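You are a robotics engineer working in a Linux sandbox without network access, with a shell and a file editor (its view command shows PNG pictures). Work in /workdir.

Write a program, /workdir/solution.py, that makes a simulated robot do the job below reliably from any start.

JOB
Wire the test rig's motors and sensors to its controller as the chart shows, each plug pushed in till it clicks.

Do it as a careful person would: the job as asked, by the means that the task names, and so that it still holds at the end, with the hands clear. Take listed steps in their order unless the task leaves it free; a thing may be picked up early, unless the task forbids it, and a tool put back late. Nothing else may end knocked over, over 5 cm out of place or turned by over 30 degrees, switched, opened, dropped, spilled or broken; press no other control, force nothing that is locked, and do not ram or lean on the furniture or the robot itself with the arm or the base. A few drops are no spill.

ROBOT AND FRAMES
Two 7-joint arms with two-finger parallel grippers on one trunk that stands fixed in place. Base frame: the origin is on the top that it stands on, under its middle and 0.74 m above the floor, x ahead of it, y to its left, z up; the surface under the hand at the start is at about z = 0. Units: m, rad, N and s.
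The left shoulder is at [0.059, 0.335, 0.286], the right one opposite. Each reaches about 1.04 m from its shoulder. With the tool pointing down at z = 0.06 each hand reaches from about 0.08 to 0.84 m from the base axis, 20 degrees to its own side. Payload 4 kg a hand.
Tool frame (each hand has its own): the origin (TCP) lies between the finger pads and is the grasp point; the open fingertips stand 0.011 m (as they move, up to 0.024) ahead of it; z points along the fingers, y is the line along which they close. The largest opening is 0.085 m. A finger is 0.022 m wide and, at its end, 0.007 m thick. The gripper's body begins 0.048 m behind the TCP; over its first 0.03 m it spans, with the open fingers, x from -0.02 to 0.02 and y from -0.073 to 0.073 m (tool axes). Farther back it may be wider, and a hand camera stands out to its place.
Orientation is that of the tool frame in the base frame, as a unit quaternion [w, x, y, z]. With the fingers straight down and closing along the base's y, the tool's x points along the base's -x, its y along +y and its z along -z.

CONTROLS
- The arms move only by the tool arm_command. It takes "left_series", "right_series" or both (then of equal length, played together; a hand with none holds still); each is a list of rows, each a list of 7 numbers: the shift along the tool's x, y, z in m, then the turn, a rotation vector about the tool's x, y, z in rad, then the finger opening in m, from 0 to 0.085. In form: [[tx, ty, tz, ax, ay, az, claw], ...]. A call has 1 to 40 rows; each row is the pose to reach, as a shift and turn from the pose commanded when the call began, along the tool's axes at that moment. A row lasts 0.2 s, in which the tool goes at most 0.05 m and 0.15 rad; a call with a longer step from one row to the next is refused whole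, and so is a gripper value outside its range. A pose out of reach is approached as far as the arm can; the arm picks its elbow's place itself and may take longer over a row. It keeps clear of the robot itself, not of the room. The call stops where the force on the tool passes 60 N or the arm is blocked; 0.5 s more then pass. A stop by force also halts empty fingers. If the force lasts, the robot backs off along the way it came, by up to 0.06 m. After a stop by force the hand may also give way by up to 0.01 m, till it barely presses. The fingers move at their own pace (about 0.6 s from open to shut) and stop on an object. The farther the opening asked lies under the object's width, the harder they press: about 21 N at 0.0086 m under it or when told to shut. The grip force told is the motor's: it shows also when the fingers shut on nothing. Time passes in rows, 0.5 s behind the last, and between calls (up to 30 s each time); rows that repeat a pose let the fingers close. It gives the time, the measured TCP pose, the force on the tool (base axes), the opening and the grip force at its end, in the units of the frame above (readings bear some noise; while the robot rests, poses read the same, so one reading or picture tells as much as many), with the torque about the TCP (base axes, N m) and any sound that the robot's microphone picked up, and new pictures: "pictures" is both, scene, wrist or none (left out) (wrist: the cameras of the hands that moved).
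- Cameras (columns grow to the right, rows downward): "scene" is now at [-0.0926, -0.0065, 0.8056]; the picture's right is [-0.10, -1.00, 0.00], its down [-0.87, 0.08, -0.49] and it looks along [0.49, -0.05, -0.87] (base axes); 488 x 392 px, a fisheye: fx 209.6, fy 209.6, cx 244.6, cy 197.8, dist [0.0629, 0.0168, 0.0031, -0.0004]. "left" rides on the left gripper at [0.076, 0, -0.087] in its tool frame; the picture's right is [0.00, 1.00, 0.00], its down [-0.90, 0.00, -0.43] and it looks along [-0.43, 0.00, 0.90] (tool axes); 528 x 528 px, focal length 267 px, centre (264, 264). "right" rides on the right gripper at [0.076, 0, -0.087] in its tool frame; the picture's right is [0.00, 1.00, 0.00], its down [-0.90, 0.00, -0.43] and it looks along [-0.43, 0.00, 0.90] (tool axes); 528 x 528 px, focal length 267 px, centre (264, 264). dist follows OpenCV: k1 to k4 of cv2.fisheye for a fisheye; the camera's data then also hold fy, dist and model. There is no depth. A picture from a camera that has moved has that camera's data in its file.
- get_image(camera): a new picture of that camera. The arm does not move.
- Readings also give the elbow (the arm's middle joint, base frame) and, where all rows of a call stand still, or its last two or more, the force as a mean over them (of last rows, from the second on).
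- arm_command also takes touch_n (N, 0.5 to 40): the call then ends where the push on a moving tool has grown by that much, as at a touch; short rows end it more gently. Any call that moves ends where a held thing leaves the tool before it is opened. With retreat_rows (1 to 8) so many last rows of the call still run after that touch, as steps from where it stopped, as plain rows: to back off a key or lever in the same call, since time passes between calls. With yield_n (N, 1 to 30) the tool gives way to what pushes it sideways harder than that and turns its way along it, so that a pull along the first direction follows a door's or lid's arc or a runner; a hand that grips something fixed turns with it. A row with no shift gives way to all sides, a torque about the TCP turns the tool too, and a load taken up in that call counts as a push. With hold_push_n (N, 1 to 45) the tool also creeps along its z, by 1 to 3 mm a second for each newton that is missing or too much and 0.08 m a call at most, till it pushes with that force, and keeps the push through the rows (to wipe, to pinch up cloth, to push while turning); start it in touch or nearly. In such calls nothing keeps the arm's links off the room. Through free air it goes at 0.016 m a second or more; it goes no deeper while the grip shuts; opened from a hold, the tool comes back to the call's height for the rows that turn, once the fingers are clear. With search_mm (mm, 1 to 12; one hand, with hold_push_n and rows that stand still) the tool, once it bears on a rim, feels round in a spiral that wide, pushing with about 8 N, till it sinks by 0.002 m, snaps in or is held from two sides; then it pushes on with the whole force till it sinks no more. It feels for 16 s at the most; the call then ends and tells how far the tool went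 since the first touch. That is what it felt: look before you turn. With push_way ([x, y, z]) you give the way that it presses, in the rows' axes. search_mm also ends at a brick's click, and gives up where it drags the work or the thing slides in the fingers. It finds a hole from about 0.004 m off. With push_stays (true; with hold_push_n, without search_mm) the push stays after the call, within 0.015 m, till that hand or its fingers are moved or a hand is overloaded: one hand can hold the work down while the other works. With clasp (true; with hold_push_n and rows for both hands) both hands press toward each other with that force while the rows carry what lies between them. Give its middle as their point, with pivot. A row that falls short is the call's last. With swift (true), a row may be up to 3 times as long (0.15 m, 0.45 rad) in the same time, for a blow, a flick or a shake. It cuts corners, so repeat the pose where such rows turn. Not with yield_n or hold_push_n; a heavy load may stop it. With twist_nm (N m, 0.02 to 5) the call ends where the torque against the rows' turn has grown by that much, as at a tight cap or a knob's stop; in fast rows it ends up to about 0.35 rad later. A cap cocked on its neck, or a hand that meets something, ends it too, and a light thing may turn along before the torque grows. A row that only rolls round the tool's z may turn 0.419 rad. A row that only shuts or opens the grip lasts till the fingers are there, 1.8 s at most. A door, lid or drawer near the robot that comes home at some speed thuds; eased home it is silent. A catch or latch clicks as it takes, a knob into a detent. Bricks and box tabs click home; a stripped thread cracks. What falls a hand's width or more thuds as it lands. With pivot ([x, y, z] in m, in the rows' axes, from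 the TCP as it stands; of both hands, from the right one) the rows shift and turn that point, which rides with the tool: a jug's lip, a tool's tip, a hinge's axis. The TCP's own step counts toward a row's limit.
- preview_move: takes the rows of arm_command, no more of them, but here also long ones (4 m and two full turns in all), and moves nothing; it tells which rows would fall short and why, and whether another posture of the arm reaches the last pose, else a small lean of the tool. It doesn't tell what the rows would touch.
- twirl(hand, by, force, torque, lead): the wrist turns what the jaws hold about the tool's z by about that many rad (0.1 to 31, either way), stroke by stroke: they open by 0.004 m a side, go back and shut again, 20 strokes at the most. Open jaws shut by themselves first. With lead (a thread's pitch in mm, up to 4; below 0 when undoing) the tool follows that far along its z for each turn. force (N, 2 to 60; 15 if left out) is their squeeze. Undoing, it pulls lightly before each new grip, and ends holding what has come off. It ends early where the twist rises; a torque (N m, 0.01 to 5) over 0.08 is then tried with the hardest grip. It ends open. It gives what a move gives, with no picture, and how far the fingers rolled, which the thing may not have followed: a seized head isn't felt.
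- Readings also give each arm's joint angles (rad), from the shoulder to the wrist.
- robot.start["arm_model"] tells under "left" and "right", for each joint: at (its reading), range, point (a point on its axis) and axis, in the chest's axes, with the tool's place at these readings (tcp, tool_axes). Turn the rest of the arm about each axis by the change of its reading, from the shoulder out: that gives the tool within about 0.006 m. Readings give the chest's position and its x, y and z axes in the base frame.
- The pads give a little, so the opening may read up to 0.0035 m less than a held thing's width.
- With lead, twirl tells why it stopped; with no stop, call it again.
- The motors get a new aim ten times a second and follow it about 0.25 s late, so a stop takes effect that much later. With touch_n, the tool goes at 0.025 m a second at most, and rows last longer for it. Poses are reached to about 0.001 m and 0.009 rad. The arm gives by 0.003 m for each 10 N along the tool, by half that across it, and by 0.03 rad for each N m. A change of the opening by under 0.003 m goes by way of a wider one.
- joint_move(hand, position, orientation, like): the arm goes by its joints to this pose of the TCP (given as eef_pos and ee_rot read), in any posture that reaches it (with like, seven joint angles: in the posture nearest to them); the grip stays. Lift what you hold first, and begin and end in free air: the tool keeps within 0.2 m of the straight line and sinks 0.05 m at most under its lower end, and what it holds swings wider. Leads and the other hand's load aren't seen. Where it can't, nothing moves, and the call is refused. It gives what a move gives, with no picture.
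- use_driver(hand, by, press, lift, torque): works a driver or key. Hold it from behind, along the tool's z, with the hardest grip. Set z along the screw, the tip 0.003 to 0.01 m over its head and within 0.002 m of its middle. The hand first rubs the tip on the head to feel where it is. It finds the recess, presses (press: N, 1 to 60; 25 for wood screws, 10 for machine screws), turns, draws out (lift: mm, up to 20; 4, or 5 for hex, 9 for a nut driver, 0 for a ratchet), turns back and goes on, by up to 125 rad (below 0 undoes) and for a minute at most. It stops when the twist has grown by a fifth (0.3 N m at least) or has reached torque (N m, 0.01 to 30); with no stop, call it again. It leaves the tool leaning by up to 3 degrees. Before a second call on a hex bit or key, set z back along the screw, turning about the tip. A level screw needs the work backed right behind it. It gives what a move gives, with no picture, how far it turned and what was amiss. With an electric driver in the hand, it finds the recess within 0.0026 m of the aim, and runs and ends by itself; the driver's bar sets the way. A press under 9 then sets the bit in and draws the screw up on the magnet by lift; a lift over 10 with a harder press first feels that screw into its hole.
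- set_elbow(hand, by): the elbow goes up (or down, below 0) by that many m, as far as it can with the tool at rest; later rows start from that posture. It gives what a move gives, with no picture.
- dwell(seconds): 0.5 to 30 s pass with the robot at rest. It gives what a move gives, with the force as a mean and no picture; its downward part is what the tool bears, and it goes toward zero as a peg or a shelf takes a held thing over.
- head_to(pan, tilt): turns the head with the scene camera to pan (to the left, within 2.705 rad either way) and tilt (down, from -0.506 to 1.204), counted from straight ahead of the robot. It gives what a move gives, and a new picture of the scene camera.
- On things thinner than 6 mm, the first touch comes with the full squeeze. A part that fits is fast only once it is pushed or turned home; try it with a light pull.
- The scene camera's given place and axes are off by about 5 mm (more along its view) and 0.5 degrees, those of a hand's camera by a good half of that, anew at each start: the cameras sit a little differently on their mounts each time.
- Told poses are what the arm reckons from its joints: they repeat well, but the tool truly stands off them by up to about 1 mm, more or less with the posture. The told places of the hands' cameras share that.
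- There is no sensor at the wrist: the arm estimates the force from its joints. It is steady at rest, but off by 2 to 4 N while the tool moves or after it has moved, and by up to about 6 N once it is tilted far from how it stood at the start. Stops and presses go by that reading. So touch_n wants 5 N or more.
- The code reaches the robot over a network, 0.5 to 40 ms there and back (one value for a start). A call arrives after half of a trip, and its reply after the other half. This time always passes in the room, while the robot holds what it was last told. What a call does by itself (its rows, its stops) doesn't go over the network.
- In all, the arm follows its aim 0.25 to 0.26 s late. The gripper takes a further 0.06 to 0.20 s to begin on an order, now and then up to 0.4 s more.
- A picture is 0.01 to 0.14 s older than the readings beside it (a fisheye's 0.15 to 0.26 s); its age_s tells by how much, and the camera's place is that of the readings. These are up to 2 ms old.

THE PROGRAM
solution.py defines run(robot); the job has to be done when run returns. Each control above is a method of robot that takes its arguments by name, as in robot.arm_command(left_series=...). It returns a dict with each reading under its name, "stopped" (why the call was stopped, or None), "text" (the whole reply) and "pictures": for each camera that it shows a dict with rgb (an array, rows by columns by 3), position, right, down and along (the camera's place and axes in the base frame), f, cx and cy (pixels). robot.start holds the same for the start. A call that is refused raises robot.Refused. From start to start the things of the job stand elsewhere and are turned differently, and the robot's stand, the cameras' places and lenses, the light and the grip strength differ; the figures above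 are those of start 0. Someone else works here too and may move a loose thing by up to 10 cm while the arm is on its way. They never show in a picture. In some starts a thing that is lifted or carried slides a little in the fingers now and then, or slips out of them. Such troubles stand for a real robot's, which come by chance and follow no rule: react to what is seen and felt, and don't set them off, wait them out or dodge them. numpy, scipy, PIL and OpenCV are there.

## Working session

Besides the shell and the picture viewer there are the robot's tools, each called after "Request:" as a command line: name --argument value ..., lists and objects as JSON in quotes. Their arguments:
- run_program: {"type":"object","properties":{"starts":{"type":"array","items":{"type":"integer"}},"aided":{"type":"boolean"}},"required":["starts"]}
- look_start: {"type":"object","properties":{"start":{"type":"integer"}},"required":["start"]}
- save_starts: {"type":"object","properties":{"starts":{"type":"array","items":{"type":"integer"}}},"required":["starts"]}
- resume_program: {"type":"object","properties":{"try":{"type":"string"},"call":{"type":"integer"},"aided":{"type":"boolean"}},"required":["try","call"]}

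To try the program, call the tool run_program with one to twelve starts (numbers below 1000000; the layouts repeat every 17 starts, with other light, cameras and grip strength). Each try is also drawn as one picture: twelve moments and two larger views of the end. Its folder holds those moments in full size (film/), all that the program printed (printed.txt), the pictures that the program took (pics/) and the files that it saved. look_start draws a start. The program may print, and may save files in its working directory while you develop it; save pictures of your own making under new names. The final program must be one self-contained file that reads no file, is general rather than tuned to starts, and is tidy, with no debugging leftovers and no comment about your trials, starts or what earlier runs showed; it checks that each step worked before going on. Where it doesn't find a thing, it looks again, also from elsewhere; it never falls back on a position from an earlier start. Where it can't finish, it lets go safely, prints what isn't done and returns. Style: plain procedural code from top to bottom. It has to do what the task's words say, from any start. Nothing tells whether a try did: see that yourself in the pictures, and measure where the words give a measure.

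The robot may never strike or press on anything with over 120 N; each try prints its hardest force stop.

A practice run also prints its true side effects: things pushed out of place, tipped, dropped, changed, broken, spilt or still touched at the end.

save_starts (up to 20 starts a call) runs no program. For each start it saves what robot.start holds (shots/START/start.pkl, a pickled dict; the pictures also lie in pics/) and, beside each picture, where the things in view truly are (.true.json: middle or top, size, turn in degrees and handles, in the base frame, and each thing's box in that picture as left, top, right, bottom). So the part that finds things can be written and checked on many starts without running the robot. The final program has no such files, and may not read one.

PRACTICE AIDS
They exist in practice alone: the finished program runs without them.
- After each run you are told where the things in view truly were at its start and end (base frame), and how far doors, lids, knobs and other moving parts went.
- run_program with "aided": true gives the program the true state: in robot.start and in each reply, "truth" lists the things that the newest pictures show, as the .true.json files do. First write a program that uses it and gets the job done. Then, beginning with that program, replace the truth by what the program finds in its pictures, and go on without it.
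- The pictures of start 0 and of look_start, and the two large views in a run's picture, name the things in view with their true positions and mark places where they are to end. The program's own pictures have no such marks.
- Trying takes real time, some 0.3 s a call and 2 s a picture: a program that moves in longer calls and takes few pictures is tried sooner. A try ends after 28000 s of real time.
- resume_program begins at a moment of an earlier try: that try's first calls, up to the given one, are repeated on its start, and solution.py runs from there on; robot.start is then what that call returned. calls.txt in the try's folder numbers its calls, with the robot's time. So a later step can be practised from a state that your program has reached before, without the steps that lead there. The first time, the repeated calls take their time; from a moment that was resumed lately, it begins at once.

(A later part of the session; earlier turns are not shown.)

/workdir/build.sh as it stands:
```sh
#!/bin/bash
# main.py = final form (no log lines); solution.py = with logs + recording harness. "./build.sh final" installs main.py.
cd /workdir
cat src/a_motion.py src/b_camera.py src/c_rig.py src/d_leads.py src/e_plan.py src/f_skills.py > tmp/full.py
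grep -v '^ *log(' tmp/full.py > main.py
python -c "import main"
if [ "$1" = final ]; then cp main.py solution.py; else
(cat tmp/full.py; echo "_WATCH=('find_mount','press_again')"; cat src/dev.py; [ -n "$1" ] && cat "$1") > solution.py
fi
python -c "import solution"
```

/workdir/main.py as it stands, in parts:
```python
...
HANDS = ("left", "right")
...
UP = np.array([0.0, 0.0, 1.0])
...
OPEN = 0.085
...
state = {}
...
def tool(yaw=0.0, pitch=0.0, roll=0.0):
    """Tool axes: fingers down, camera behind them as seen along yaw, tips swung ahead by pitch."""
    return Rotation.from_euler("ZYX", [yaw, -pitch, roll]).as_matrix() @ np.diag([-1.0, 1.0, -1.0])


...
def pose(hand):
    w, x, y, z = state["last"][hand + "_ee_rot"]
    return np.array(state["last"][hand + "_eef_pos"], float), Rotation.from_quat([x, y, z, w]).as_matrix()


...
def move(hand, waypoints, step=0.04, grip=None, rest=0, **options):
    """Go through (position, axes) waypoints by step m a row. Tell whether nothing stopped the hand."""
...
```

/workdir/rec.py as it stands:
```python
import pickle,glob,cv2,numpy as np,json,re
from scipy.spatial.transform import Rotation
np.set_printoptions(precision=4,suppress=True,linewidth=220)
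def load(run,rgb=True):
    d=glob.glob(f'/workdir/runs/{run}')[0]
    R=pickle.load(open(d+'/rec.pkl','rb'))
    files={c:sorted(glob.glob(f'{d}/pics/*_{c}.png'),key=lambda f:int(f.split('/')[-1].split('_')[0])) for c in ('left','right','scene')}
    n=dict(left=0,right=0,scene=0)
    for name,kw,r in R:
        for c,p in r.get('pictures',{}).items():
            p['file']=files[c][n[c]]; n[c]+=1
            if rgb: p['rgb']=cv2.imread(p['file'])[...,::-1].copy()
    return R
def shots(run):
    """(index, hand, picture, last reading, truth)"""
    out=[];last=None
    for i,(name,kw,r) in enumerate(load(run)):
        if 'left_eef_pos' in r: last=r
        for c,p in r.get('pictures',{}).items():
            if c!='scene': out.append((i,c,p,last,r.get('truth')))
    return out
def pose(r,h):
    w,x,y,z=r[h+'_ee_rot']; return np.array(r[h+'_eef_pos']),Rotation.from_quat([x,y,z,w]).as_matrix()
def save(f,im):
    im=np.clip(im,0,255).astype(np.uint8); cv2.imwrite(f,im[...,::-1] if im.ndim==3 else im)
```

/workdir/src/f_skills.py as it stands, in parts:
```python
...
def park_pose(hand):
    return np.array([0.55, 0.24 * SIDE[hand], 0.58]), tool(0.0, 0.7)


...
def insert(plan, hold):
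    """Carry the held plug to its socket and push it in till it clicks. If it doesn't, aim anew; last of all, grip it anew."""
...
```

View /workdir/runs/031_start242/film.png

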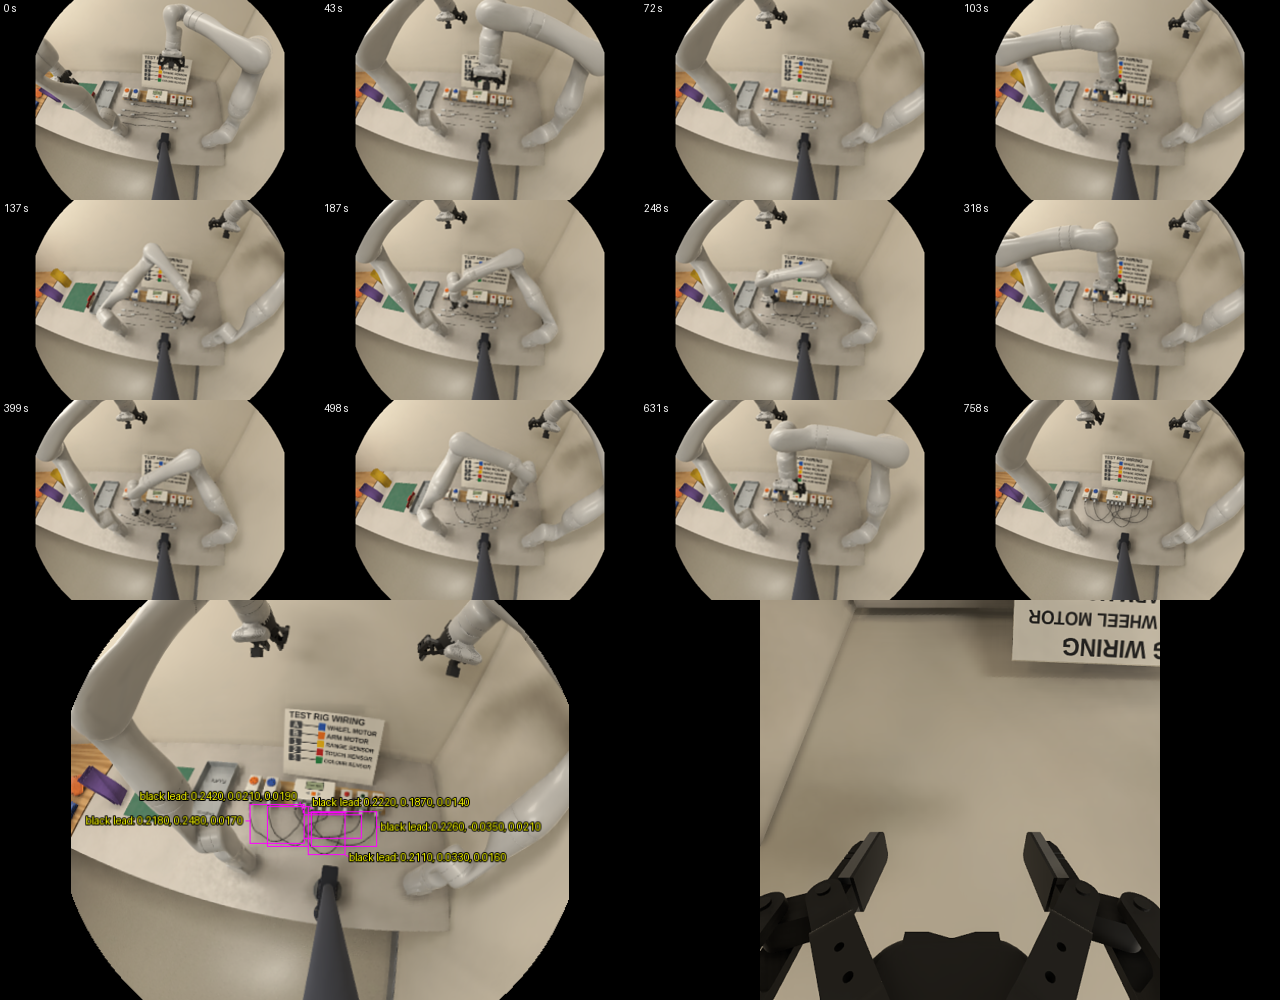

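```bash
cd /workdir && cat > tmp/elb.py <<'E'
import sys,glob,os; sys.path.insert(0,'/workdir')
from rec import *
import collections
rows=[]
for d in sorted(glob.glob('runs/0[23]*_start*')):
    run=os.path.basename(d)
    if run<sys.argv[1] or not os.path.exists(d+'/rec.pkl') or run=='029_start166': continue
    R=load(run,False); lay=int(run.split('start')[1])%17
    for i,(n,kw,r) in enumerate(R):
        if 'right_elbow' in r:
            for h,s in (('right',-1),('left',1)):
                if n=='start' or h+'_series' in kw or kw.get('hand')==h:
                    rows.append((run,lay,i,n,h,s*r[h+'_elbow'][1],np.array(r[h+'_eef_pos']),np.array(r[h+'_elbow']),np.array(r[h+'_joint angles']),np.array(r[h+'_ee_rot'])))
import pickle; pickle.dump(rows,open('tmp/elb.pkl','wb'))
E
python3 tmp/elb.py 024; python3 - <<'E'
import pickle,numpy as np,collections
rows=pickle.load(open('/workdir/tmp/elb.pkl','rb'))
print('start elbow out by layout',{l:round(max(r[5] for r in rows if r[1]==l and r[3]=='start' and r[4]=='right'),3) for l in range(17)})
def kind(r):
    p=r[6]
    if r[2]<12: return 'begin'
    if p[2]>0.5: return 'park'
    if p[2]>0.3: return 'view'
    if p[2]>0.12: return 'mid'
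    return 'low'
for h in ('right','left'):
  for k in ('begin','park','view','mid','low'):
    v=np.array([r[5] for r in rows if r[4]==h and kind(r)==k])
    print(h,k,len(v),np.percentile(v,[5,50,90,99,100]).round(3),'>0.40:',(v>0.40).sum(),'>0.43:',(v>0.43).sum())
seen=set()
for r in sorted([r for r in rows if r[4]=='right' and r[5]>0.41 and r[3]!='start'],key=lambda r:-r[5]):
    key=(r[0],kind(r))
    if key in seen: continue
    seen.add(key); print(r[0],r[1],r[2],r[3],kind(r),r[6].round(2),r[7].round(3),r[8].round(2))
    if len(seen)>50: break
E
```

```text
start elbow out by layout {0: 0.424, 1: 0.439, 2: 0.341, 3: 0.337, 4: 0.253, 5: 0.339, 6: 0.451, 7: 0.32, 8: 0.48, 9: 0.364, 10: 0.339, 11: 0.419, 12: 0.245, 13: 0.398, 14: 0.485, 15: 0.313, 16: 0.413}
right begin 370 [0.221 0.341 0.394 0.463 0.485] >0.40: 33 >0.43: 15
right park 484 [0.333 0.342 0.422 0.456 0.471] >0.40: 67 >0.43: 42
right view 926 [0.19  0.292 0.348 0.409 0.452] >0.40: 41 >0.43: 2
right mid 1738 [0.019 0.195 0.321 0.4   0.546] >0.40: 18 >0.43: 12
right low 7567 [0.003 0.129 0.247 0.355 0.553] >0.40: 23 >0.43: 17
left begin 336 [0.221 0.341 0.394 0.508 0.528] >0.40: 31 >0.43: 21
left park 400 [0.334 0.34  0.439 0.473 0.475] >0.40: 74 >0.43: 51
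left view 825 [0.197 0.289 0.326 0.411 0.418] >0.40: 29 >0.43: 0
left mid 1168 [0.013 0.184 0.325 0.426 0.522] >0.40: 16 >0.43: 9
left low 8962 [-0.007  0.122  0.236  0.372  0.542] >0.40: 55 >0.43: 50
026_start146 10 399 arm_command low [ 0.34 -0.36  0.08] [ 0.217 -0.553  0.606] [-0.92  0.72 -1.17  2.33 -2.11 -0.78 -0.97]
026_start146 10 401 arm_command mid [ 0.34 -0.36  0.17] [ 0.14  -0.546  0.638] [-1.17  0.6  -1.5   2.19 -2.43 -1.02 -0.71]
026_start139 3 319 arm_command low [ 0.4  -0.37  0.03] [ 0.285 -0.484  0.606] [-0.57  0.72 -0.71  2.24 -2.   -0.54 -1.66]
027_start130 11 535 arm_command park [ 0.55 -0.24  0.58] [ 0.218 -0.471  0.649] [ 2.37 -0.54  1.09  1.21 -1.99 -1.69 -0.82]
028_start156 3 665 arm_command park [ 0.55 -0.24  0.58] [ 0.197 -0.465  0.66 ] [-0.71  0.49 -1.9   1.16 -2.06 -1.62 -0.79]
026_start139 3 327 arm_command mid [ 0.37 -0.35  0.17] [ 0.142 -0.462  0.677] [-0.96  0.39 -1.2   2.17 -2.56 -0.85 -1.19]
028_start150 14 1 arm_command begin [ 0.42 -0.24  0.42] [ 0.204 -0.459  0.66 ] [ 2.35 -0.49  1.48  1.38  0.5   1.78  2.37]
027_start132 13 717 arm_command park [ 0.55 -0.24  0.58] [ 0.177 -0.458  0.67 ] [-0.75  0.44 -1.82  1.16 -2.16 -1.55 -0.74]
030_start241 3 227 arm_command park [ 0.55 -0.24  0.58] [ 0.182 -0.456  0.669] [-0.73  0.44 -1.83  1.15 -2.13 -1.57 -0.75]
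031_start252 14 165 arm_command park [ 0.55 -0.24  0.58] [ 0.176 -0.454  0.671] [ 2.26 -0.43  1.22  1.21 -2.18 -1.55 -0.74]
030_start241 3 280 arm_command view [ 0.24 -0.14  0.37] [ 0.239 -0.452  0.647] [-0.53  0.55 -2.05  1.75 -2.65 -1.66 -1.54]
027_start130 11 489 arm_command mid [ 0.31 -0.15  0.17] [ 0.37  -0.452  0.544] [ 2.74 -0.93  1.38  2.18 -2.2  -1.35 -0.63]
029_start173 3 350 arm_command park [ 0.55 -0.24  0.58] [ 0.168 -0.452  0.674] [-0.76  0.41 -1.79  1.16 -2.2  -1.53 -0.73]
027_start136 0 529 arm_command park [ 0.55 -0.24  0.58] [ 0.16  -0.45   0.677] [-0.79  0.39 -1.78  1.17 -2.22 -1.51 -0.72]
029_start190 3 435 arm_command park [ 0.55 -0.24  0.58] [ 0.17  -0.45   0.674] [-0.75  0.41 -1.78  1.15 -2.2  -1.54 -0.72]
028_start160 7 204 arm_command mid [ 0.26 -0.18  0.17] [ 0.247 -0.447  0.644] [-0.51  0.57 -1.61  2.28 -2.44 -1.01  0.24]
031_start242 4 124 arm_command park [ 0.51 -0.2   0.55] [ 0.186 -0.445  0.671] [-0.66  0.43 -1.83  1.23 -2.19 -1.6  -0.86]
029_start174 4 137 arm_command park [ 0.51 -0.19  0.54] [ 0.193 -0.445  0.668] [-0.64  0.44 -1.84  1.26 -2.18 -1.62 -0.91]
025_start129 10 282 arm_command park [ 0.55 -0.24  0.58] [ 0.154 -0.444  0.68 ] [ 2.19 -0.37  1.26  1.22 -2.29 -1.48 -0.69]
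025_start127 8 1 arm_command begin [ 0.42 -0.24  0.42] [ 0.187 -0.444  0.671] [-0.67  0.43 -1.46  1.32  0.44  1.75  2.44]
030_start229 8 1 arm_command begin [ 0.42 -0.24  0.42] [ 0.186 -0.443  0.671] [-0.67  0.43 -1.46  1.32  0.44  1.75  2.44]
030_start241 3 305 arm_command mid [ 0.25 -0.17  0.17] [ 0.397 -0.441  0.513] [-0.28  1.02 -1.92  2.28 -2.21 -1.45 -0.41]
031_start246 8 1 arm_command begin [ 0.42 -0.24  0.42] [ 0.179 -0.436  0.676] [-0.66  0.4  -1.41  1.32  0.4   1.73  2.48]
029_start177 7 142 arm_command park [ 0.55 -0.24  0.58] [ 0.14  -0.436  0.685] [-0.83  0.34 -1.7   1.17 -2.34 -1.44 -0.66]
024_start109 7 119 arm_command park [ 0.55 -0.24  0.58] [ 0.141 -0.435  0.685] [-0.82  0.34 -1.69  1.16 -2.35 -1.44 -0.65]
028_start160 7 87 arm_command park [ 0.55 -0.24  0.58] [ 0.145 -0.435  0.685] [-0.8   0.34 -1.7   1.16 -2.31 -1.46 -0.67]
031_start245 7 213 arm_command park [ 0.55 -0.24  0.58] [ 0.142 -0.434  0.686] [-0.81  0.33 -1.68  1.16 -2.33 -1.44 -0.66]
024_start116 14 1 arm_command begin [ 0.42 -0.24  0.42] [ 0.173 -0.431  0.679] [-0.66  0.38 -1.38  1.32  0.38  1.72  2.5 ]
027_start129 10 185 arm_command park [ 0.55 -0.24  0.58] [ 0.14  -0.431  0.687] [-0.81  0.32 -1.66  1.15 -2.36 -1.45 -0.64]
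031_start252 14 163 arm_command mid [ 0.28 -0.13  0.17] [ 0.277 -0.428  0.633] [ 2.67 -0.61  1.55  2.25 -2.4  -0.96 -0.14]
031_start269 14 1 arm_command begin [ 0.42 -0.24  0.42] [ 0.169 -0.426  0.681] [-0.65  0.37 -1.34  1.32  0.36  1.72  2.52]
024_start106 4 51 arm_command park [ 0.55 -0.24  0.58] [ 0.133 -0.422  0.69 ] [-0.8   0.3  -1.61  1.15 -2.4  -1.42 -0.62]
031_start249 11 1 arm_command begin [ 0.42 -0.24  0.42] [ 0.165 -0.421  0.683] [-0.64  0.35 -1.3   1.32  0.34  1.71  2.55]
026_start146 10 211 arm_command park [ 0.55 -0.24  0.58] [ 0.129 -0.42   0.691] [-0.81  0.29 -1.6   1.15 -2.42 -1.41 -0.61]
030_start227 6 1 arm_command begin [ 0.42 -0.24  0.42] [ 0.165 -0.42   0.683] [-0.64  0.35 -1.3   1.32  0.34  1.71  2.55]
026_start144 8 1 arm_command begin [ 0.42 -0.24  0.42] [ 0.165 -0.42   0.683] [-0.64  0.35 -1.3   1.32  0.34  1.71  2.55]
026_start129 10 278 arm_command park [ 0.55 -0.24  0.58] [ 0.128 -0.418  0.692] [-0.81  0.28 -1.58  1.15 -2.44 -1.4  -0.59]
028_start159 6 1 arm_command begin [ 0.42 -0.24  0.42] [ 0.164 -0.418  0.684] [-0.63  0.34 -1.29  1.32  0.34  1.71  2.55]
025_start129 10 85 arm_command mid [ 0.33 -0.16  0.17] [ 0.248 -0.418  0.652] [ 2.64 -0.53  1.68  2.22 -2.37 -0.96 -1.4 ]
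026_start130 11 1 arm_command begin [ 0.42 -0.24  0.42] [ 0.164 -0.418  0.684] [-0.63  0.34 -1.28  1.32  0.33  1.71  2.56]
027_start130 11 1 arm_command begin [ 0.42 -0.24  0.42] [ 0.164 -0.418  0.684] [-0.63  0.34 -1.28  1.32  0.33  1.71  2.56]
027_start130 11 487 arm_command low [ 0.31 -0.15  0.05] [ 0.425 -0.417  0.477] [ 2.88 -1.12  1.7   2.34 -1.82 -1.17 -0.85]
030_start231 10 176 arm_command park [ 0.55 -0.24  0.58] [ 0.12  -0.416  0.694] [-0.85  0.26 -1.59  1.16 -2.47 -1.38 -0.58]
025_start120 1 1 arm_command begin [ 0.42 -0.24  0.42] [ 0.159 -0.414  0.686] [-0.63  0.33 -1.25  1.33  0.31  1.7   2.57]
028_start156 3 662 arm_command mid [ 0.33 -0.17  0.17] [ 0.237 -0.414  0.658] [-0.38  0.5  -1.53  2.36 -2.03 -0.94 -1.87]
025_start129 10 86 arm_command view [ 0.21 -0.1   0.35] [ 0.175 -0.413  0.682] [ 2.45 -0.36  1.08  1.83 -2.83 -1.49 -1.42]
025_start112 10 271 arm_command park [ 0.55 -0.24  0.58] [ 0.122 -0.413  0.694] [-0.82  0.26 -1.56  1.16 -2.46 -1.39 -0.59]
028_start163 10 214 arm_command park [ 0.55 -0.24  0.58] [ 0.119 -0.412  0.695] [-0.83  0.26 -1.56  1.16 -2.48 -1.38 -0.57]
```

```bash
cd /workdir && cat > tmp/swv.py <<'E'
import pickle,numpy as np,sys
from scipy.spatial.transform import Rotation
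rows=pickle.load(open('/workdir/tmp/elb.pkl','rb'))
def swivel(r):
    s=1 if r[4]=='left' else -1
    w,x,y,z=r[9]; A=Rotation.from_quat([x,y,z,w]).as_matrix()
    sh=np.array([0.059,0.335*s,0.286]); wr=r[6]-0.3095*A[:,2]-sh; wr/=np.linalg.norm(wr)
    out=np.cross([0,0,1],wr)*s; out/=np.linalg.norm(out); up=np.cross(wr,out*s)
    e=r[7]-sh
    return np.arctan2(e@out,e@up), np.arctan2(-A[1,0],-A[0,0])
if __name__=='__main__':
  for a in sys.argv[1:]:
    run,lo,hi=a.split(':'); print(run); last=None
    for r in rows:
        if r[0]==run and r[4]=='right' and int(lo)<=r[2]<=int(hi):
            if last is not None and np.linalg.norm(last-r[7])<0.02: continue
            last=r[7]; sw,yaw=swivel(r); print('  ',r[2],r[3][:5],r[6].round(2),'yaw %.2f'%yaw,'elbow',r[7].round(2),'swivel %.2f'%sw,r[8].round(2))
E
python3 tmp/swv.py 031_start242:0:128 031_start242:265:295 026_start146:370:405 026_start139:300:330 030_start241:200:310
```

```text
031_start242
   0 start [0.38 0.01 0.37] yaw -0.00 elbow [ 0.17 -0.22  0.68] swivel 0.01 [ 0.84  0.37  0.03  1.19 -0.02  1.58  2.33]
   2 arm_c [ 0.42 -0.24  0.42] yaw -0.00 elbow [ 0.12 -0.31  0.7 ] swivel -0.03 [ 0.37  0.13  0.16  1.35 -0.02  1.66  2.92]
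   8 joint [ 0.45 -0.22  0.42] yaw -0.00 elbow [ 0.17 -0.36  0.69] swivel 0.26 [-0.2   0.28 -0.68  1.23 -2.97 -1.68 -0.44]
   9 arm_c [ 0.55 -0.24  0.58] yaw 0.00 elbow [ 0.08 -0.34  0.71] swivel 0.06 [-0.29  0.06 -0.64  1.16 -2.88 -1.27 -0.33]
   11 arm_c [0.21 0.02 0.42] yaw -0.00 elbow [ 0.16 -0.29  0.69] swivel 0.36 [ 0.46  0.28 -0.99  1.3  -2.91 -1.69 -1.4 ]
   13 arm_c [0.45 0.1  0.36] yaw -0.00 elbow [ 0.24 -0.21  0.65] swivel 0.47 [ 0.62  0.54 -0.78  1.23 -2.27 -1.41 -1.4 ]
   15 arm_c [0.28 0.27 0.13] yaw 0.00 elbow [ 0.22 -0.02  0.52] swivel 0.60 [ 1.1   1.   -0.67  1.07 -2.2  -1.32 -1.82]
   18 arm_c [0.28 0.1  0.13] yaw -0.00 elbow [ 0.24 -0.14  0.62] swivel 0.46 [ 0.83  0.68 -0.72  1.8  -2.17 -1.   -2.06]
   20 arm_c [0.28 0.1  0.17] yaw -0.00 elbow [ 0.23 -0.16  0.63] swivel 0.47 [ 0.79  0.62 -0.78  1.75 -2.24 -1.09 -1.97]
   21 arm_c [ 0.28 -0.08  0.13] yaw 0.00 elbow [ 0.19 -0.26  0.68] swivel 0.30 [ 0.52  0.38 -0.77  2.32 -2.12 -0.71 -2.1 ]
   23 arm_c [ 0.28 -0.08  0.17] yaw 0.00 elbow [ 0.17 -0.3   0.69] swivel 0.27 [ 0.37  0.28 -0.91  2.25 -2.3  -0.79 -1.88]
   24 arm_c [0.2  0.09 0.35] yaw 0.00 elbow [ 0.22 -0.22  0.66] swivel 0.57 [ 0.65  0.49 -1.03  1.3  -2.72 -1.57 -1.62]
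   28 arm_c [ 0.55 -0.24  0.58] yaw 0.00 elbow [ 0.08 -0.35  0.71] swivel 0.12 [-0.55  0.09 -0.95  1.16 -2.83 -1.28 -0.36]
   44 arm_c [0.29 0.29 0.13] yaw -0.00 elbow [ 0.24 -0.01  0.5 ] swivel 0.71 [ 1.08  1.06 -0.79  1.   -2.09 -1.39 -1.83]
   47 arm_c [0.28 0.11 0.13] yaw 0.00 elbow [ 0.27 -0.14  0.6 ] swivel 0.59 [ 0.76  0.76 -0.87  1.75 -2.08 -1.13 -2.1 ]
   49 arm_c [0.28 0.11 0.17] yaw -0.00 elbow [ 0.26 -0.16  0.61] swivel 0.59 [ 0.74  0.7  -0.91  1.7  -2.15 -1.19 -2.02]
   50 arm_c [ 0.28 -0.07  0.13] yaw 0.00 elbow [ 0.23 -0.26  0.66] swivel 0.42 [ 0.41  0.47 -0.95  2.29 -2.04 -0.83 -2.18]
   52 arm_c [ 0.55 -0.24  0.58] yaw 0.00 elbow [ 0.14 -0.44  0.68] swivel 0.67 [-0.8   0.34 -1.69  1.15 -2.33 -1.46 -0.65]
   76 arm_c [0.3  0.27 0.1 ] yaw 1.20 elbow [ 0.35 -0.08  0.46] swivel 1.01 [ 0.73  1.15 -1.13  1.22 -2.03 -1.2  -0.62]
   79 arm_c [0.29 0.25 0.03] yaw 1.22 elbow [ 0.36 -0.08  0.44] swivel 0.97 [ 0.71  1.2  -1.07  1.34 -1.95 -1.06 -0.7 ]
   83 arm_c [0.25 0.24 0.09] yaw 1.22 elbow [ 0.34 -0.09  0.49] swivel 0.97 [ 0.72  1.09 -1.13  1.42 -2.01 -1.14 -0.77]
   84 arm_c [0.28 0.03 0.06] yaw 0.00 elbow [ 0.31 -0.17  0.59] swivel 0.58 [ 0.59  0.79 -0.85  1.99 -2.06 -0.85 -2.11]
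   91 arm_c [0.3  0.03 0.06] yaw 0.00 elbow [ 0.33 -0.18  0.58] swivel 0.61 [ 0.53  0.82 -0.86  1.94 -2.06 -0.87 -2.02]
   96 arm_c [0.31 0.03 0.17] yaw 0.00 elbow [ 0.29 -0.24  0.62] swivel 0.61 [ 0.4   0.65 -1.03  1.81 -2.31 -1.09 -1.77]
   97 arm_c [0.2  0.1  0.35] yaw -0.00 elbow [ 0.24 -0.21  0.65] swivel 0.68 [ 0.61  0.55 -1.17  1.3  -2.64 -1.6  -1.7 ]
   100 arm_c [0.24 0.37 0.1 ] yaw 1.65 elbow [0.25 0.03 0.39] swivel 1.20 [ 1.12  1.34 -1.2   0.52 -2.01 -1.52  0.05]
   102 arm_c [0.24 0.36 0.05] yaw 1.61 elbow [0.27 0.02 0.37] swivel 1.17 [ 1.05  1.38 -1.18  0.67 -1.99 -1.41 -0.06]
   109 arm_c [0.24 0.34 0.09] yaw 1.62 elbow [0.28 0.01 0.4 ] swivel 1.17 [ 1.02  1.3  -1.21  0.73 -2.02 -1.46 -0.07]
   110 arm_c [0.28 0.29 0.06] yaw 0.00 elbow [ 0.3  -0.02  0.44] swivel 0.91 [ 0.94  1.22 -0.97  0.96 -2.13 -1.35 -1.74]
   121 arm_c [0.31 0.28 0.17] yaw 0.00 elbow [ 0.29 -0.03  0.48] swivel 0.93 [ 0.94  1.11 -1.    0.77 -2.19 -1.55 -1.57]
   122 arm_c [0.2  0.1  0.35] yaw -0.00 elbow [ 0.26 -0.21  0.63] swivel 0.80 [ 0.57  0.61 -1.3   1.3  -2.55 -1.64 -1.77]
   124 arm_c [ 0.51 -0.2   0.55] yaw 0.02 elbow [ 0.19 -0.44  0.67] swivel 0.83 [-0.66  0.43 -1.83  1.23 -2.19 -1.6  -0.86]
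   125 joint [ 0.45 -0.22  0.42] yaw 0.00 elbow [ 0.17 -0.36  0.69] swivel 0.27 [-0.2   0.28 -0.69  1.23 -2.96 -1.69 -0.44]
   126 arm_c [ 0.55 -0.24  0.58] yaw -0.00 elbow [ 0.08 -0.34  0.71] swivel 0.06 [-0.3   0.05 -0.65  1.17 -2.88 -1.27 -0.33]
031_start242
   265 arm_c [0.31 0.1  0.17] yaw 0.00 elbow [ 0.21 -0.16  0.64] swivel 0.23 [ 0.86  0.58 -0.36  1.58 -2.8  -1.   -1.34]
   267 arm_c [0.2  0.1  0.35] yaw 0.00 elbow [ 0.15 -0.22  0.68] swivel 0.24 [ 0.93  0.36 -0.49  1.32 -2.98 -1.5  -1.4 ]
   270 arm_c [0.12 0.22 0.09] yaw 1.58 elbow [ 0.21 -0.04  0.55] swivel 0.55 [ 1.11  0.92 -0.68  1.36 -2.54 -1.08 -0.31]
   272 arm_c [0.12 0.22 0.04] yaw 1.70 elbow [ 0.22 -0.03  0.53] swivel 0.57 [ 1.09  0.97 -0.68  1.44 -2.46 -0.96 -0.25]
   275 arm_c [0.26 0.19 0.04] yaw 2.22 elbow [ 0.32 -0.08  0.51] swivel 0.69 [ 0.79  1.03 -0.81  1.41 -2.35 -1.05  0.46]
   280 arm_c [0.26 0.19 0.17] yaw 2.21 elbow [ 0.3  -0.11  0.56] swivel 0.71 [ 0.76  0.87 -0.92  1.29 -2.46 -1.3   0.54]
   281 arm_c [0.2  0.1  0.35] yaw 0.00 elbow [ 0.16 -0.21  0.68] swivel 0.26 [ 0.91  0.37 -0.53  1.31 -2.95 -1.51 -1.43]
   284 arm_c [ 0.55 -0.24  0.58] yaw 0.01 elbow [ 0.08 -0.33  0.71] swivel 0.02 [ 0.15  0.04 -0.16  1.18 -2.94 -1.26 -0.29]
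   286 arm_c [ 0.5  -0.17  0.53] yaw 0.36 elbow [ 0.11 -0.43  0.69] swivel 0.50 [-1.01  0.29 -1.9   1.4  -2.44 -1.28 -0.52]
   287 arm_c [0.2  0.1  0.35] yaw -0.00 elbow [ 0.24 -0.21  0.65] swivel 0.67 [ 0.61  0.55 -1.16  1.3  -2.65 -1.6  -1.7 ]
   290 arm_c [ 0.55 -0.24  0.58] yaw -0.00 elbow [ 0.12 -0.41  0.7 ] swivel 0.45 [-0.84  0.24 -1.54  1.16 -2.51 -1.37 -0.56]
   294 arm_c [0.15 0.3  0.09] yaw 2.49 elbow [ 0.33 -0.04  0.43] swivel 1.12 [ 0.83  1.22 -1.22  1.19 -2.2  -1.15  0.62]
026_start146
   383 arm_c [0.27 0.12 0.09] yaw -0.00 elbow [ 0.34 -0.15  0.55] swivel 0.73 [ 0.6   0.9  -0.95  1.61 -2.32 -1.07 -1.79]
   385 arm_c [0.26 0.12 0.05] yaw 0.05 elbow [ 0.35 -0.13  0.52] swivel 0.74 [ 0.63  0.98 -0.92  1.65 -2.24 -0.99 -1.82]
   390 arm_c [0.25 0.12 0.09] yaw 0.05 elbow [ 0.33 -0.15  0.55] swivel 0.73 [ 0.63  0.9  -0.96  1.65 -2.31 -1.05 -1.81]
   391 arm_c [ 0.3  -0.35  0.09] yaw 0.02 elbow [ 0.19 -0.54  0.63] swivel 0.67 [-0.99  0.64 -1.25  2.43 -2.17 -0.75 -0.99]
   392 arm_c [ 0.3  -0.36  0.06] yaw 0.01 elbow [ 0.22 -0.54  0.61] swivel 0.66 [-0.9   0.7  -1.09  2.47 -1.96 -0.68 -1.14]
   397 arm_c [ 0.34 -0.36  0.06] yaw 0.02 elbow [ 0.24 -0.55  0.6 ] swivel 0.68 [-0.87  0.75 -1.08  2.35 -2.02 -0.73 -1.04]
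   399 arm_c [ 0.34 -0.36  0.08] yaw 0.02 elbow [ 0.22 -0.55  0.61] swivel 0.70 [-0.92  0.72 -1.17  2.33 -2.11 -0.78 -0.97]
   401 arm_c [ 0.34 -0.36  0.17] yaw 0.02 elbow [ 0.14 -0.55  0.64] swivel 0.72 [-1.17  0.6  -1.5   2.19 -2.43 -1.02 -0.71]
   402 arm_c [ 0.22 -0.1   0.35] yaw 0.00 elbow [ 0.07 -0.37  0.71] swivel 0.09 [-1.02  0.1  -2.05  1.77 -3.05 -1.43 -1.04]
   405 arm_c [ 0.17 -0.    0.09] yaw 1.57 elbow [ 0.3  -0.22  0.62] swivel 0.65 [ 0.45  0.69 -1.09  2.19 -2.2  -0.74 -0.6 ]
026_start139
   310 arm_c [ 0.41 -0.38  0.09] yaw -0.61 elbow [ 0.23 -0.39  0.67] swivel 0.14 [-0.32  0.44 -0.3   2.17 -2.78 -0.51 -0.87]
   312 arm_c [ 0.4  -0.37  0.05] yaw -0.62 elbow [ 0.27 -0.38  0.65] swivel 0.11 [-0.22  0.54 -0.2   2.25 -2.69 -0.32 -0.99]
   315 arm_c [ 0.4  -0.37  0.03] yaw -0.62 elbow [ 0.29 -0.38  0.64] swivel 0.09 [-0.18  0.59 -0.14  2.26 -2.66 -0.26 -1.02]
   319 arm_c [ 0.4  -0.37  0.03] yaw -0.61 elbow [ 0.28 -0.48  0.61] swivel 0.46 [-0.57  0.72 -0.71  2.24 -2.   -0.54 -1.66]
   323 arm_c [ 0.4  -0.36  0.06] yaw -0.59 elbow [ 0.26 -0.48  0.62] swivel 0.47 [-0.63  0.65 -0.8   2.22 -2.13 -0.61 -1.53]
   326 arm_c [ 0.37 -0.35  0.07] yaw -0.58 elbow [ 0.24 -0.47  0.64] swivel 0.44 [-0.61  0.58 -0.81  2.32 -2.14 -0.56 -1.59]
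   327 arm_c [ 0.37 -0.35  0.17] yaw -0.58 elbow [ 0.14 -0.46  0.68] swivel 0.43 [-0.96  0.39 -1.2   2.17 -2.56 -0.85 -1.19]
   328 arm_c [0.24 0.01 0.35] yaw -0.00 elbow [ 0.22 -0.3   0.67] swivel 0.56 [ 0.24  0.42 -1.27  1.49 -2.74 -1.52 -1.5 ]
   330 arm_c [ 0.55 -0.24  0.58] yaw 0.00 elbow [ 0.12 -0.41  0.7 ] swivel 0.45 [-0.83  0.24 -1.53  1.16 -2.51 -1.37 -0.55]
030_start241
   200 arm_c [ 0.36 -0.02  0.06] yaw 0.01 elbow [ 0.37 -0.26  0.56] swivel 0.69 [ 0.25  0.86 -0.96  1.94 -2.08 -0.89 -1.78]
   203 arm_c [ 0.36 -0.02  0.17] yaw 0.01 elbow [ 0.32 -0.3   0.61] swivel 0.70 [ 0.13  0.69 -1.15  1.82 -2.32 -1.11 -1.57]
   204 arm_c [0.24 0.01 0.35] yaw -0.00 elbow [ 0.25 -0.3   0.66] swivel 0.66 [ 0.2   0.48 -1.38  1.49 -2.68 -1.55 -1.56]
   207 arm_c [0.21 0.26 0.09] yaw 1.41 elbow [ 0.32 -0.05  0.45] swivel 1.09 [ 0.85  1.18 -1.22  1.24 -2.02 -1.32 -0.56]
   209 arm_c [0.2  0.25 0.05] yaw 1.39 elbow [ 0.33 -0.05  0.43] swivel 1.08 [ 0.83  1.23 -1.19  1.33 -1.96 -1.24 -0.65]
   214 arm_c [0.2  0.24 0.09] yaw 1.39 elbow [ 0.33 -0.06  0.46] swivel 1.09 [ 0.8   1.15 -1.23  1.36 -2.01 -1.3  -0.66]
   215 arm_c [0.32 0.28 0.06] yaw 0.01 elbow [ 0.31 -0.03  0.43] swivel 0.91 [ 0.89  1.23 -0.96  0.92 -2.14 -1.35 -1.63]
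   224 arm_c [0.36 0.28 0.17] yaw 0.01 elbow [ 0.3  -0.03  0.47] swivel 0.94 [ 0.91  1.14 -0.99  0.66 -2.2  -1.58 -1.44]
   225 arm_c [0.24 0.01 0.35] yaw -0.00 elbow [ 0.26 -0.3   0.66] swivel 0.71 [ 0.2   0.51 -1.43  1.49 -2.64 -1.57 -1.61]
   227 arm_c [ 0.55 -0.24  0.58] yaw 0.00 elbow [ 0.18 -0.46  0.67] swivel 0.89 [-0.73  0.44 -1.83  1.15 -2.13 -1.57 -0.75]
   278 arm_c [0.24 0.16 0.37] yaw -0.00 elbow [ 0.27 -0.14  0.6 ] swivel 0.94 [ 0.77  0.76 -1.22  0.92 -2.41 -1.83 -1.66]
   280 arm_c [ 0.24 -0.14  0.37] yaw 0.00 elbow [ 0.24 -0.45  0.65] swivel 0.89 [-0.53  0.55 -2.05  1.75 -2.65 -1.66 -1.54]
   283 arm_c [0.22 0.11 0.09] yaw 1.55 elbow [ 0.4  -0.16  0.46] swivel 1.23 [ 0.49  1.17 -1.45  1.78 -1.9  -1.31 -0.68]
   285 arm_c [0.21 0.11 0.17] yaw 1.55 elbow [ 0.39 -0.17  0.5 ] swivel 1.23 [ 0.48  1.06 -1.55  1.69 -2.04 -1.43 -0.6 ]
   286 arm_c [0.24 0.01 0.35] yaw -0.00 elbow [ 0.28 -0.3   0.65] swivel 0.80 [ 0.19  0.56 -1.51  1.49 -2.58 -1.6  -1.67]
   288 arm_c [0.26 0.01 0.47] yaw 0.00 elbow [ 0.25 -0.28  0.66] swivel 0.87 [ 0.33  0.51 -1.46  1.06 -2.59 -1.96 -1.54]
   290 arm_c [0.24 0.16 0.37] yaw -0.00 elbow [ 0.27 -0.14  0.59] swivel 0.96 [ 0.77  0.76 -1.24  0.92 -2.4  -1.83 -1.67]
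   292 arm_c [ 0.24 -0.14  0.37] yaw -0.00 elbow [ 0.25 -0.45  0.64] swivel 0.91 [-0.51  0.57 -2.06  1.74 -2.64 -1.67 -1.57]
   295 arm_c [0.21 0.02 0.09] yaw 1.58 elbow [ 0.43 -0.21  0.45] swivel 1.29 [ 0.36  1.19 -1.55  2.   -1.92 -1.39 -0.74]
   297 arm_c [0.22 0.01 0.04] yaw 1.58 elbow [ 0.44 -0.2   0.42] swivel 1.28 [ 0.36  1.26 -1.46  2.06 -1.8  -1.33 -0.79]
   300 arm_c [ 0.25 -0.17  0.04] yaw 1.66 elbow [ 0.45 -0.4   0.43] swivel 1.33 [-0.14  1.23 -1.56  2.47 -1.78 -1.3  -0.64]
   301 arm_c [ 0.25 -0.17  0.03] yaw 1.65 elbow [ 0.46 -0.39  0.41] swivel 1.33 [-0.12  1.28 -1.51  2.47 -1.71 -1.3  -0.68]
   303 arm_c [ 0.25 -0.17  0.05] yaw 1.65 elbow [ 0.45 -0.39  0.43] swivel 1.33 [-0.14  1.23 -1.57  2.46 -1.79 -1.31 -0.64]
   305 arm_c [ 0.25 -0.17  0.17] yaw 1.65 elbow [ 0.4  -0.44  0.51] swivel 1.35 [-0.28  1.02 -1.92  2.28 -2.21 -1.45 -0.41]
   307 arm_c [0.24 0.01 0.35] yaw 0.00 elbow [ 0.24 -0.3   0.66] swivel 0.66 [ 0.2   0.47 -1.38  1.5  -2.68 -1.55 -1.57]
   310 arm_c [ 0.18 -0.02  0.09] yaw 1.19 elbow [ 0.36 -0.23  0.57] swivel 0.90 [ 0.34  0.85 -1.34  2.23 -2.   -0.97 -1.18]
```

```bash
cd /workdir && python3 - <<'E'
import pickle
s=pickle.load(open('shots/'+sorted(__import__('os').listdir('shots'))[0]+'/start.pkl','rb'))
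m=s['arm_model']['right']
print([j['range'] for j in (m['joints'] if 'joints' in m else m) ] if 'joints' in m else m)
E
sed -n 118,126p runs/031_start242/calls.txt; cat > tmp/x_elbow.py <<'E'

def run(robot):
    chest = np.array(robot.start["chest position"], float)
    state.update(robot=robot, last=robot.start, grip={hand: OPEN for hand in HANDS}, popped=False)
    h='right'
    def show(t):
        r=state['last']; p,a=pose(h); sh=np.array([0.059,-0.335,0.286]); wr=p-0.3095*a[:,2]-sh; wr/=np.linalg.norm(wr)
        out=-np.cross(UP,wr); out/=np.linalg.norm(out); up=np.cross(wr,-out); e=np.array(r['right_elbow'])-sh
        ex=[l for l in r['text'].split('\n') if l and not l.startswith(('stops so far','clock','left','right_','right joints','chest','head pan','picture'))]
        print(t,r['clock'],p.round(3),np.round(r['right_elbow'],3),'sw %.2f off %.3f'%(np.arctan2(e@out,e@up),e@out),np.round(r['right_joint angles'],2),ex[:2] if t!='start' else '')
    def walk(w,n=4):
        p0,r0=pose(h); turn=Rotation.from_matrix(r0.T@w[1]).as_rotvec()
        for t in np.arange(1,n+1)/n:
            move(h,[(p0+t*(w[0]-p0),r0@Rotation.from_rotvec(t*turn).as_matrix())]); show('   ..')
    way=(np.array([0.36,-0.05,0.36]),tool(0,0.2))
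    show('start')
    state['last']=robot.set_elbow(hand=h,by=0.02); show('by .02')
    state['last']=robot.set_elbow(hand=h,by=0.15); show('by .15')
    walk(way,1); walk(park_pose(h),2)
    walk(way,2); walk((np.array([0.15,0.30,0.17]),tool(2.49,0.3)),5)
    walk((np.array([0.2,0.1,0.35]),tool()),1); walk(way,1)
    state['last']=robot.set_elbow(hand=h,by=0.15); show('by .15')
    walk(park_pose(h),2); walk(way,1); walk((np.array([0.25,0.0,0.17]),tool(1.6,0.08)),3)
    walk((np.array([0.25,-0.17,0.17]),tool(1.6,0.08)),2); walk(way,2)
    state['last']=robot.set_elbow(hand=h,by=0.15); show('by .15')
    walk(park_pose(h),1)
E
./build.sh tmp/x_elbow.py
```

```text
{'at': [-0.46408, 0.54559, -1.11125, 1.48021, 0.49271, 1.41511, 2.47645], 'range': [[-3.05433, 3.05433], [-2.19911, 2.19911], [-3.05433, 3.05433], [0.03491, 2.53073], [-3.05433, 3.05433], [-2.04204, 2.04204], [-3.05433, 3.05433]], 'point': [[0.06, -0.33, -0.1283], [0.0576, -0.3348, 0.0], [0.1524, -0.3894, 0.1799], [0.2469, -0.4335, 0.3627], [0.4062, -0.3021, 0.334], [0.4886, -0.2375, 0.3179], [0.4892, -0.2374, 0.1504]], 'axis': [[0.0, 0.0, 1.0], [0.4476, 0.8943, 0.0], [-0.4641, 0.2323, -0.8548], [-0.4866, 0.7396, 0.4651], [-0.7792, -0.6081, 0.1519], [-0.6156, 0.788, -0.0028], [-0.0042, 0.0003, 1.0]], 'slides': [False, False, False, False, False, False, False], 'tcp': [0.4898, -0.2374, 0.0084], 'tool_axes': [[-1.0, 0.002, -0.0042], [0.002, 1.0, -0.0002], [0.0042, -0.0003, -1.0]]}
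118 250.0 s arm_command
119 251.1 s arm_command
120 252.2 s arm_command
121 256.4 s arm_command
122 258.7 s arm_command
123 258.7 s get_image
124 267.1 s arm_command
125 270.6 s joint_move
126 272.6 s arm_command
```

Request:
resume_program --try "031_start242" --call 122

```text
start 242: the program ran to its end; ended at 306 s after 27 calls; force stops 0; side effects: none; picture: runs/032_start242/film.png
truly, at the start (base frame, m): black lead middle [0.136, 0.151, 0.003]; lead plug middle [0.127, 0.372, 0.007], turned 2.0 degrees; lead plug middle [0.145, -0.07, 0.007], turned -178.0 degrees; black lead middle [0.191, 0.169, 0.003]; lead plug middle [0.189, 0.391, 0.007], turned 0.0 degrees; lead plug middle [0.192, -0.052, 0.007], turned -180.0 degrees; black lead middle [0.231, 0.056, 0.003]; lead plug middle [0.21, 0.277, 0.007], turned 6.0 degrees; lead plug middle [0.256, -0.164, 0.007], turned -171.0 degrees; black lead middle [0.248, 0.147, 0.003]; lead plug middle [0.237, 0.369, 0.007], turned 2.0 degrees; lead plug middle [0.269, -0.073, 0.007], turned -170.0 degrees; black lead middle [0.304, 0.088, 0.003]; lead plug middle [0.304, 0.31, 0.007], turned 0.0 degrees; lead plug middle [0.303, -0.133, 0.007], turned 180.0 degrees; red divider middle [0.28, 0.732, 0.034], turned 0.0 degrees
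truly, at the end (base frame, m): black lead middle [0.136, 0.151, 0.003]; lead plug middle [0.127, 0.372, 0.007], turned 2.0 degrees; lead plug middle [0.145, -0.07, 0.007], turned -178.0 degrees; black lead middle [0.175, 0.166, 0.003]; lead plug middle [0.189, 0.387, 0.007], turned -1.0 degrees; lead plug middle [0.179, -0.053, 0.007], turned -164.0 degrees; black lead middle [0.231, 0.056, 0.003]; lead plug middle [0.21, 0.277, 0.007], turned 6.0 degrees; black lead middle [0.24, 0.134, 0.011]; lead plug middle [0.321, 0.287, 0.036], turned -90.0 degrees; lead plug middle [0.27, -0.078, 0.007], turned -168.0 degrees; black lead middle [0.22, -0.003, 0.017]; lead plug middle [0.323, 0.036, 0.036], turned -90.0 degrees
0.045 [ 0.49  0.21 -0.62  1.63 -2.9  -1.16 -0.67] []
   .. 272.5 [0.276 0.091 0.284] [ 0.177 -0.266  0.685] sw 0.28 off 0.072 [ 0.56  0.33 -0.71  1.65 -2.88 -1.01 -0.33] []
   .. 273.8 [0.233 0.16  0.247] [ 0.231 -0.217  0.653] sw 0.45 off 0.111 [ 0.62  0.52 -0.83  1.59 -2.78 -0.95 -0.02] []
   .. 275.1 [0.192 0.23  0.208] [ 0.276 -0.145  0.596] sw 0.64 off 0.140 [ 0.74  0.75 -0.9   1.41 -2.67 -1.    0.36] []
   .. 276.4 [0.15  0.3   0.171] [ 0.284 -0.059  0.516] sw 0.84 off 0.142 [ 0.9   1.   -0.99  1.1  -2.56 -1.18  0.79] []
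   .. 280.9 [0.2   0.099 0.349] [ 0.158 -0.214  0.678] sw 0.26 off 0.056 [ 0.91  0.38 -0.52  1.31 -2.96 -1.5  -1.41] []
   .. 283.4 [ 0.359 -0.05   0.36 ] [ 0.118 -0.303  0.702] sw 0.10 off 0.025 [ 0.52  0.16 -0.42  1.55 -2.91 -1.34 -0.96] []
by .15 284.2 [ 0.359 -0.05   0.36 ] [ 0.118 -0.303  0.702] sw 0.10 off 0.025 [ 0.52  0.16 -0.41  1.55 -2.91 -1.34 -0.96] ['right hand out of reach, approached as far as the arm can: row 1']
   .. 285.8 [ 0.454 -0.145  0.471] [ 0.07  -0.333  0.707] sw 0.02 off 0.005 [ 0.34  0.02 -0.29  1.41 -2.86 -1.34 -0.65] []
   .. 287.3 [ 0.551 -0.24   0.579] [ 0.073 -0.333  0.706] sw 0.01 off 0.002 [ 0.17  0.03 -0.13  1.18 -2.94 -1.26 -0.29] []
   .. 290.3 [ 0.36  -0.05   0.361] [ 0.117 -0.306  0.702] sw 0.10 off 0.026 [ 0.5   0.15 -0.43  1.56 -2.91 -1.33 -0.97] []
   .. 291.9 [ 0.323 -0.034  0.297] [ 0.116 -0.306  0.702] sw 0.10 off 0.027 [ 0.51  0.15 -0.45  1.76 -2.97 -1.11 -0.48] []
   .. 294.1 [ 0.286 -0.016  0.234] [ 0.145 -0.292  0.696] sw 0.16 off 0.046 [ 0.49  0.23 -0.56  1.9  -2.96 -0.94 -0.06] []
   .. 295.6 [ 0.249 -0.     0.17 ] [ 0.2   -0.263  0.677] sw 0.28 off 0.082 [ 0.49  0.39 -0.68  1.98 -2.86 -0.8   0.29] []
   .. 296.7 [ 0.25  -0.086  0.17 ] [ 0.152 -0.316  0.696] sw 0.19 off 0.058 [ 0.23  0.23 -0.72  2.18 -2.99 -0.73  0.56] []
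   .. 297.9 [ 0.25 -0.17  0.17] [ 0.102 -0.355  0.704] sw 0.13 off 0.042 [-0.36  0.13 -1.05  2.32 -3.07 -0.72  0.86] []
   .. 299.9 [ 0.305 -0.109  0.266] [ 0.085 -0.351  0.705] sw 0.10 off 0.030 [-0.4   0.09 -1.21  1.98 -3.01 -0.99 -0.07] []
   .. 301.8 [ 0.36 -0.05  0.36] [ 0.16  -0.329  0.695] sw 0.30 off 0.073 [ 0.09  0.25 -0.99  1.54 -2.75 -1.38 -1.12] []
by .15 303.2 [ 0.36 -0.05  0.36] [ 0.133 -0.314  0.7  ] sw 0.17 off 0.043 [ 0.3   0.19 -0.68  1.54 -2.85 -1.35 -1.02] ['right hand out of reach, approached as far as the arm can: row 1']
   .. 305.5 [ 0.551 -0.24   0.581] [ 0.073 -0.337  0.706] sw 0.03 off 0.006 [-0.09  0.04 -0.4   1.17 -2.92 -1.26 -0.3 ] []
```

```bash
cd /workdir && head -10 runs/032_start242/printed.txt | cut -c1-220
```

```text
start 258.7 [0.198 0.096 0.349] [ 0.264 -0.21   0.634] sw 0.80 off 0.157 [ 0.57  0.61 -1.3   1.3  -2.55 -1.64 -1.77] 
by .02 259.9 [0.199 0.096 0.35 ] [ 0.239 -0.215  0.649] sw 0.66 off 0.135 [ 0.61  0.54 -1.14  1.3  -2.65 -1.6  -1.68] []
by .15 261.6 [0.198 0.096 0.35 ] [ 0.165 -0.216  0.677] sw 0.30 off 0.064 [ 0.87  0.39 -0.6   1.31 -2.93 -1.51 -1.45] ['right hand out of reach, approached as far as the arm can: row 1']
   .. 263.5 [ 0.36 -0.05  0.36] [ 0.123 -0.307  0.701] sw 0.12 off 0.031 [ 0.45  0.17 -0.5   1.55 -2.89 -1.34 -0.97] []
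   .. 265.0 [ 0.455 -0.145  0.47 ] [ 0.072 -0.333  0.706] sw 0.03 off 0.006 [ 0.26  0.03 -0.38  1.41 -2.86 -1.34 -0.64] []
   .. 266.7 [ 0.549 -0.24   0.58 ] [ 0.07  -0.335  0.706] sw 0.02 off 0.004 [ 0.09  0.03 -0.22  1.19 -2.93 -1.25 -0.3 ] []
   .. 268.2 [ 0.455 -0.144  0.47 ] [ 0.071 -0.333  0.706] sw 0.02 off 0.006 [ 0.26  0.03 -0.38  1.41 -2.85 -1.34 -0.65] []
   .. 269.9 [ 0.359 -0.05   0.361] [ 0.122 -0.308  0.701] sw 0.12 off 0.031 [ 0.44  0.16 -0.51  1.54 -2.9  -1.34 -0.97] []
   .. 271.2 [0.318 0.02  0.323] [ 0.138 -0.296  0.698] sw 0.18 off 0.045 [ 0.49  0.21 -0.62  1.63 -2.9  -1.16 -0.67] []
   .. 272.5 [0.276 0.091 0.284] [ 0.177 -0.266  0.685] sw 0.28 off 0.072 [ 0.56  0.33 -0.71  1.65 -2.88 -1.01 -0.33] []
```

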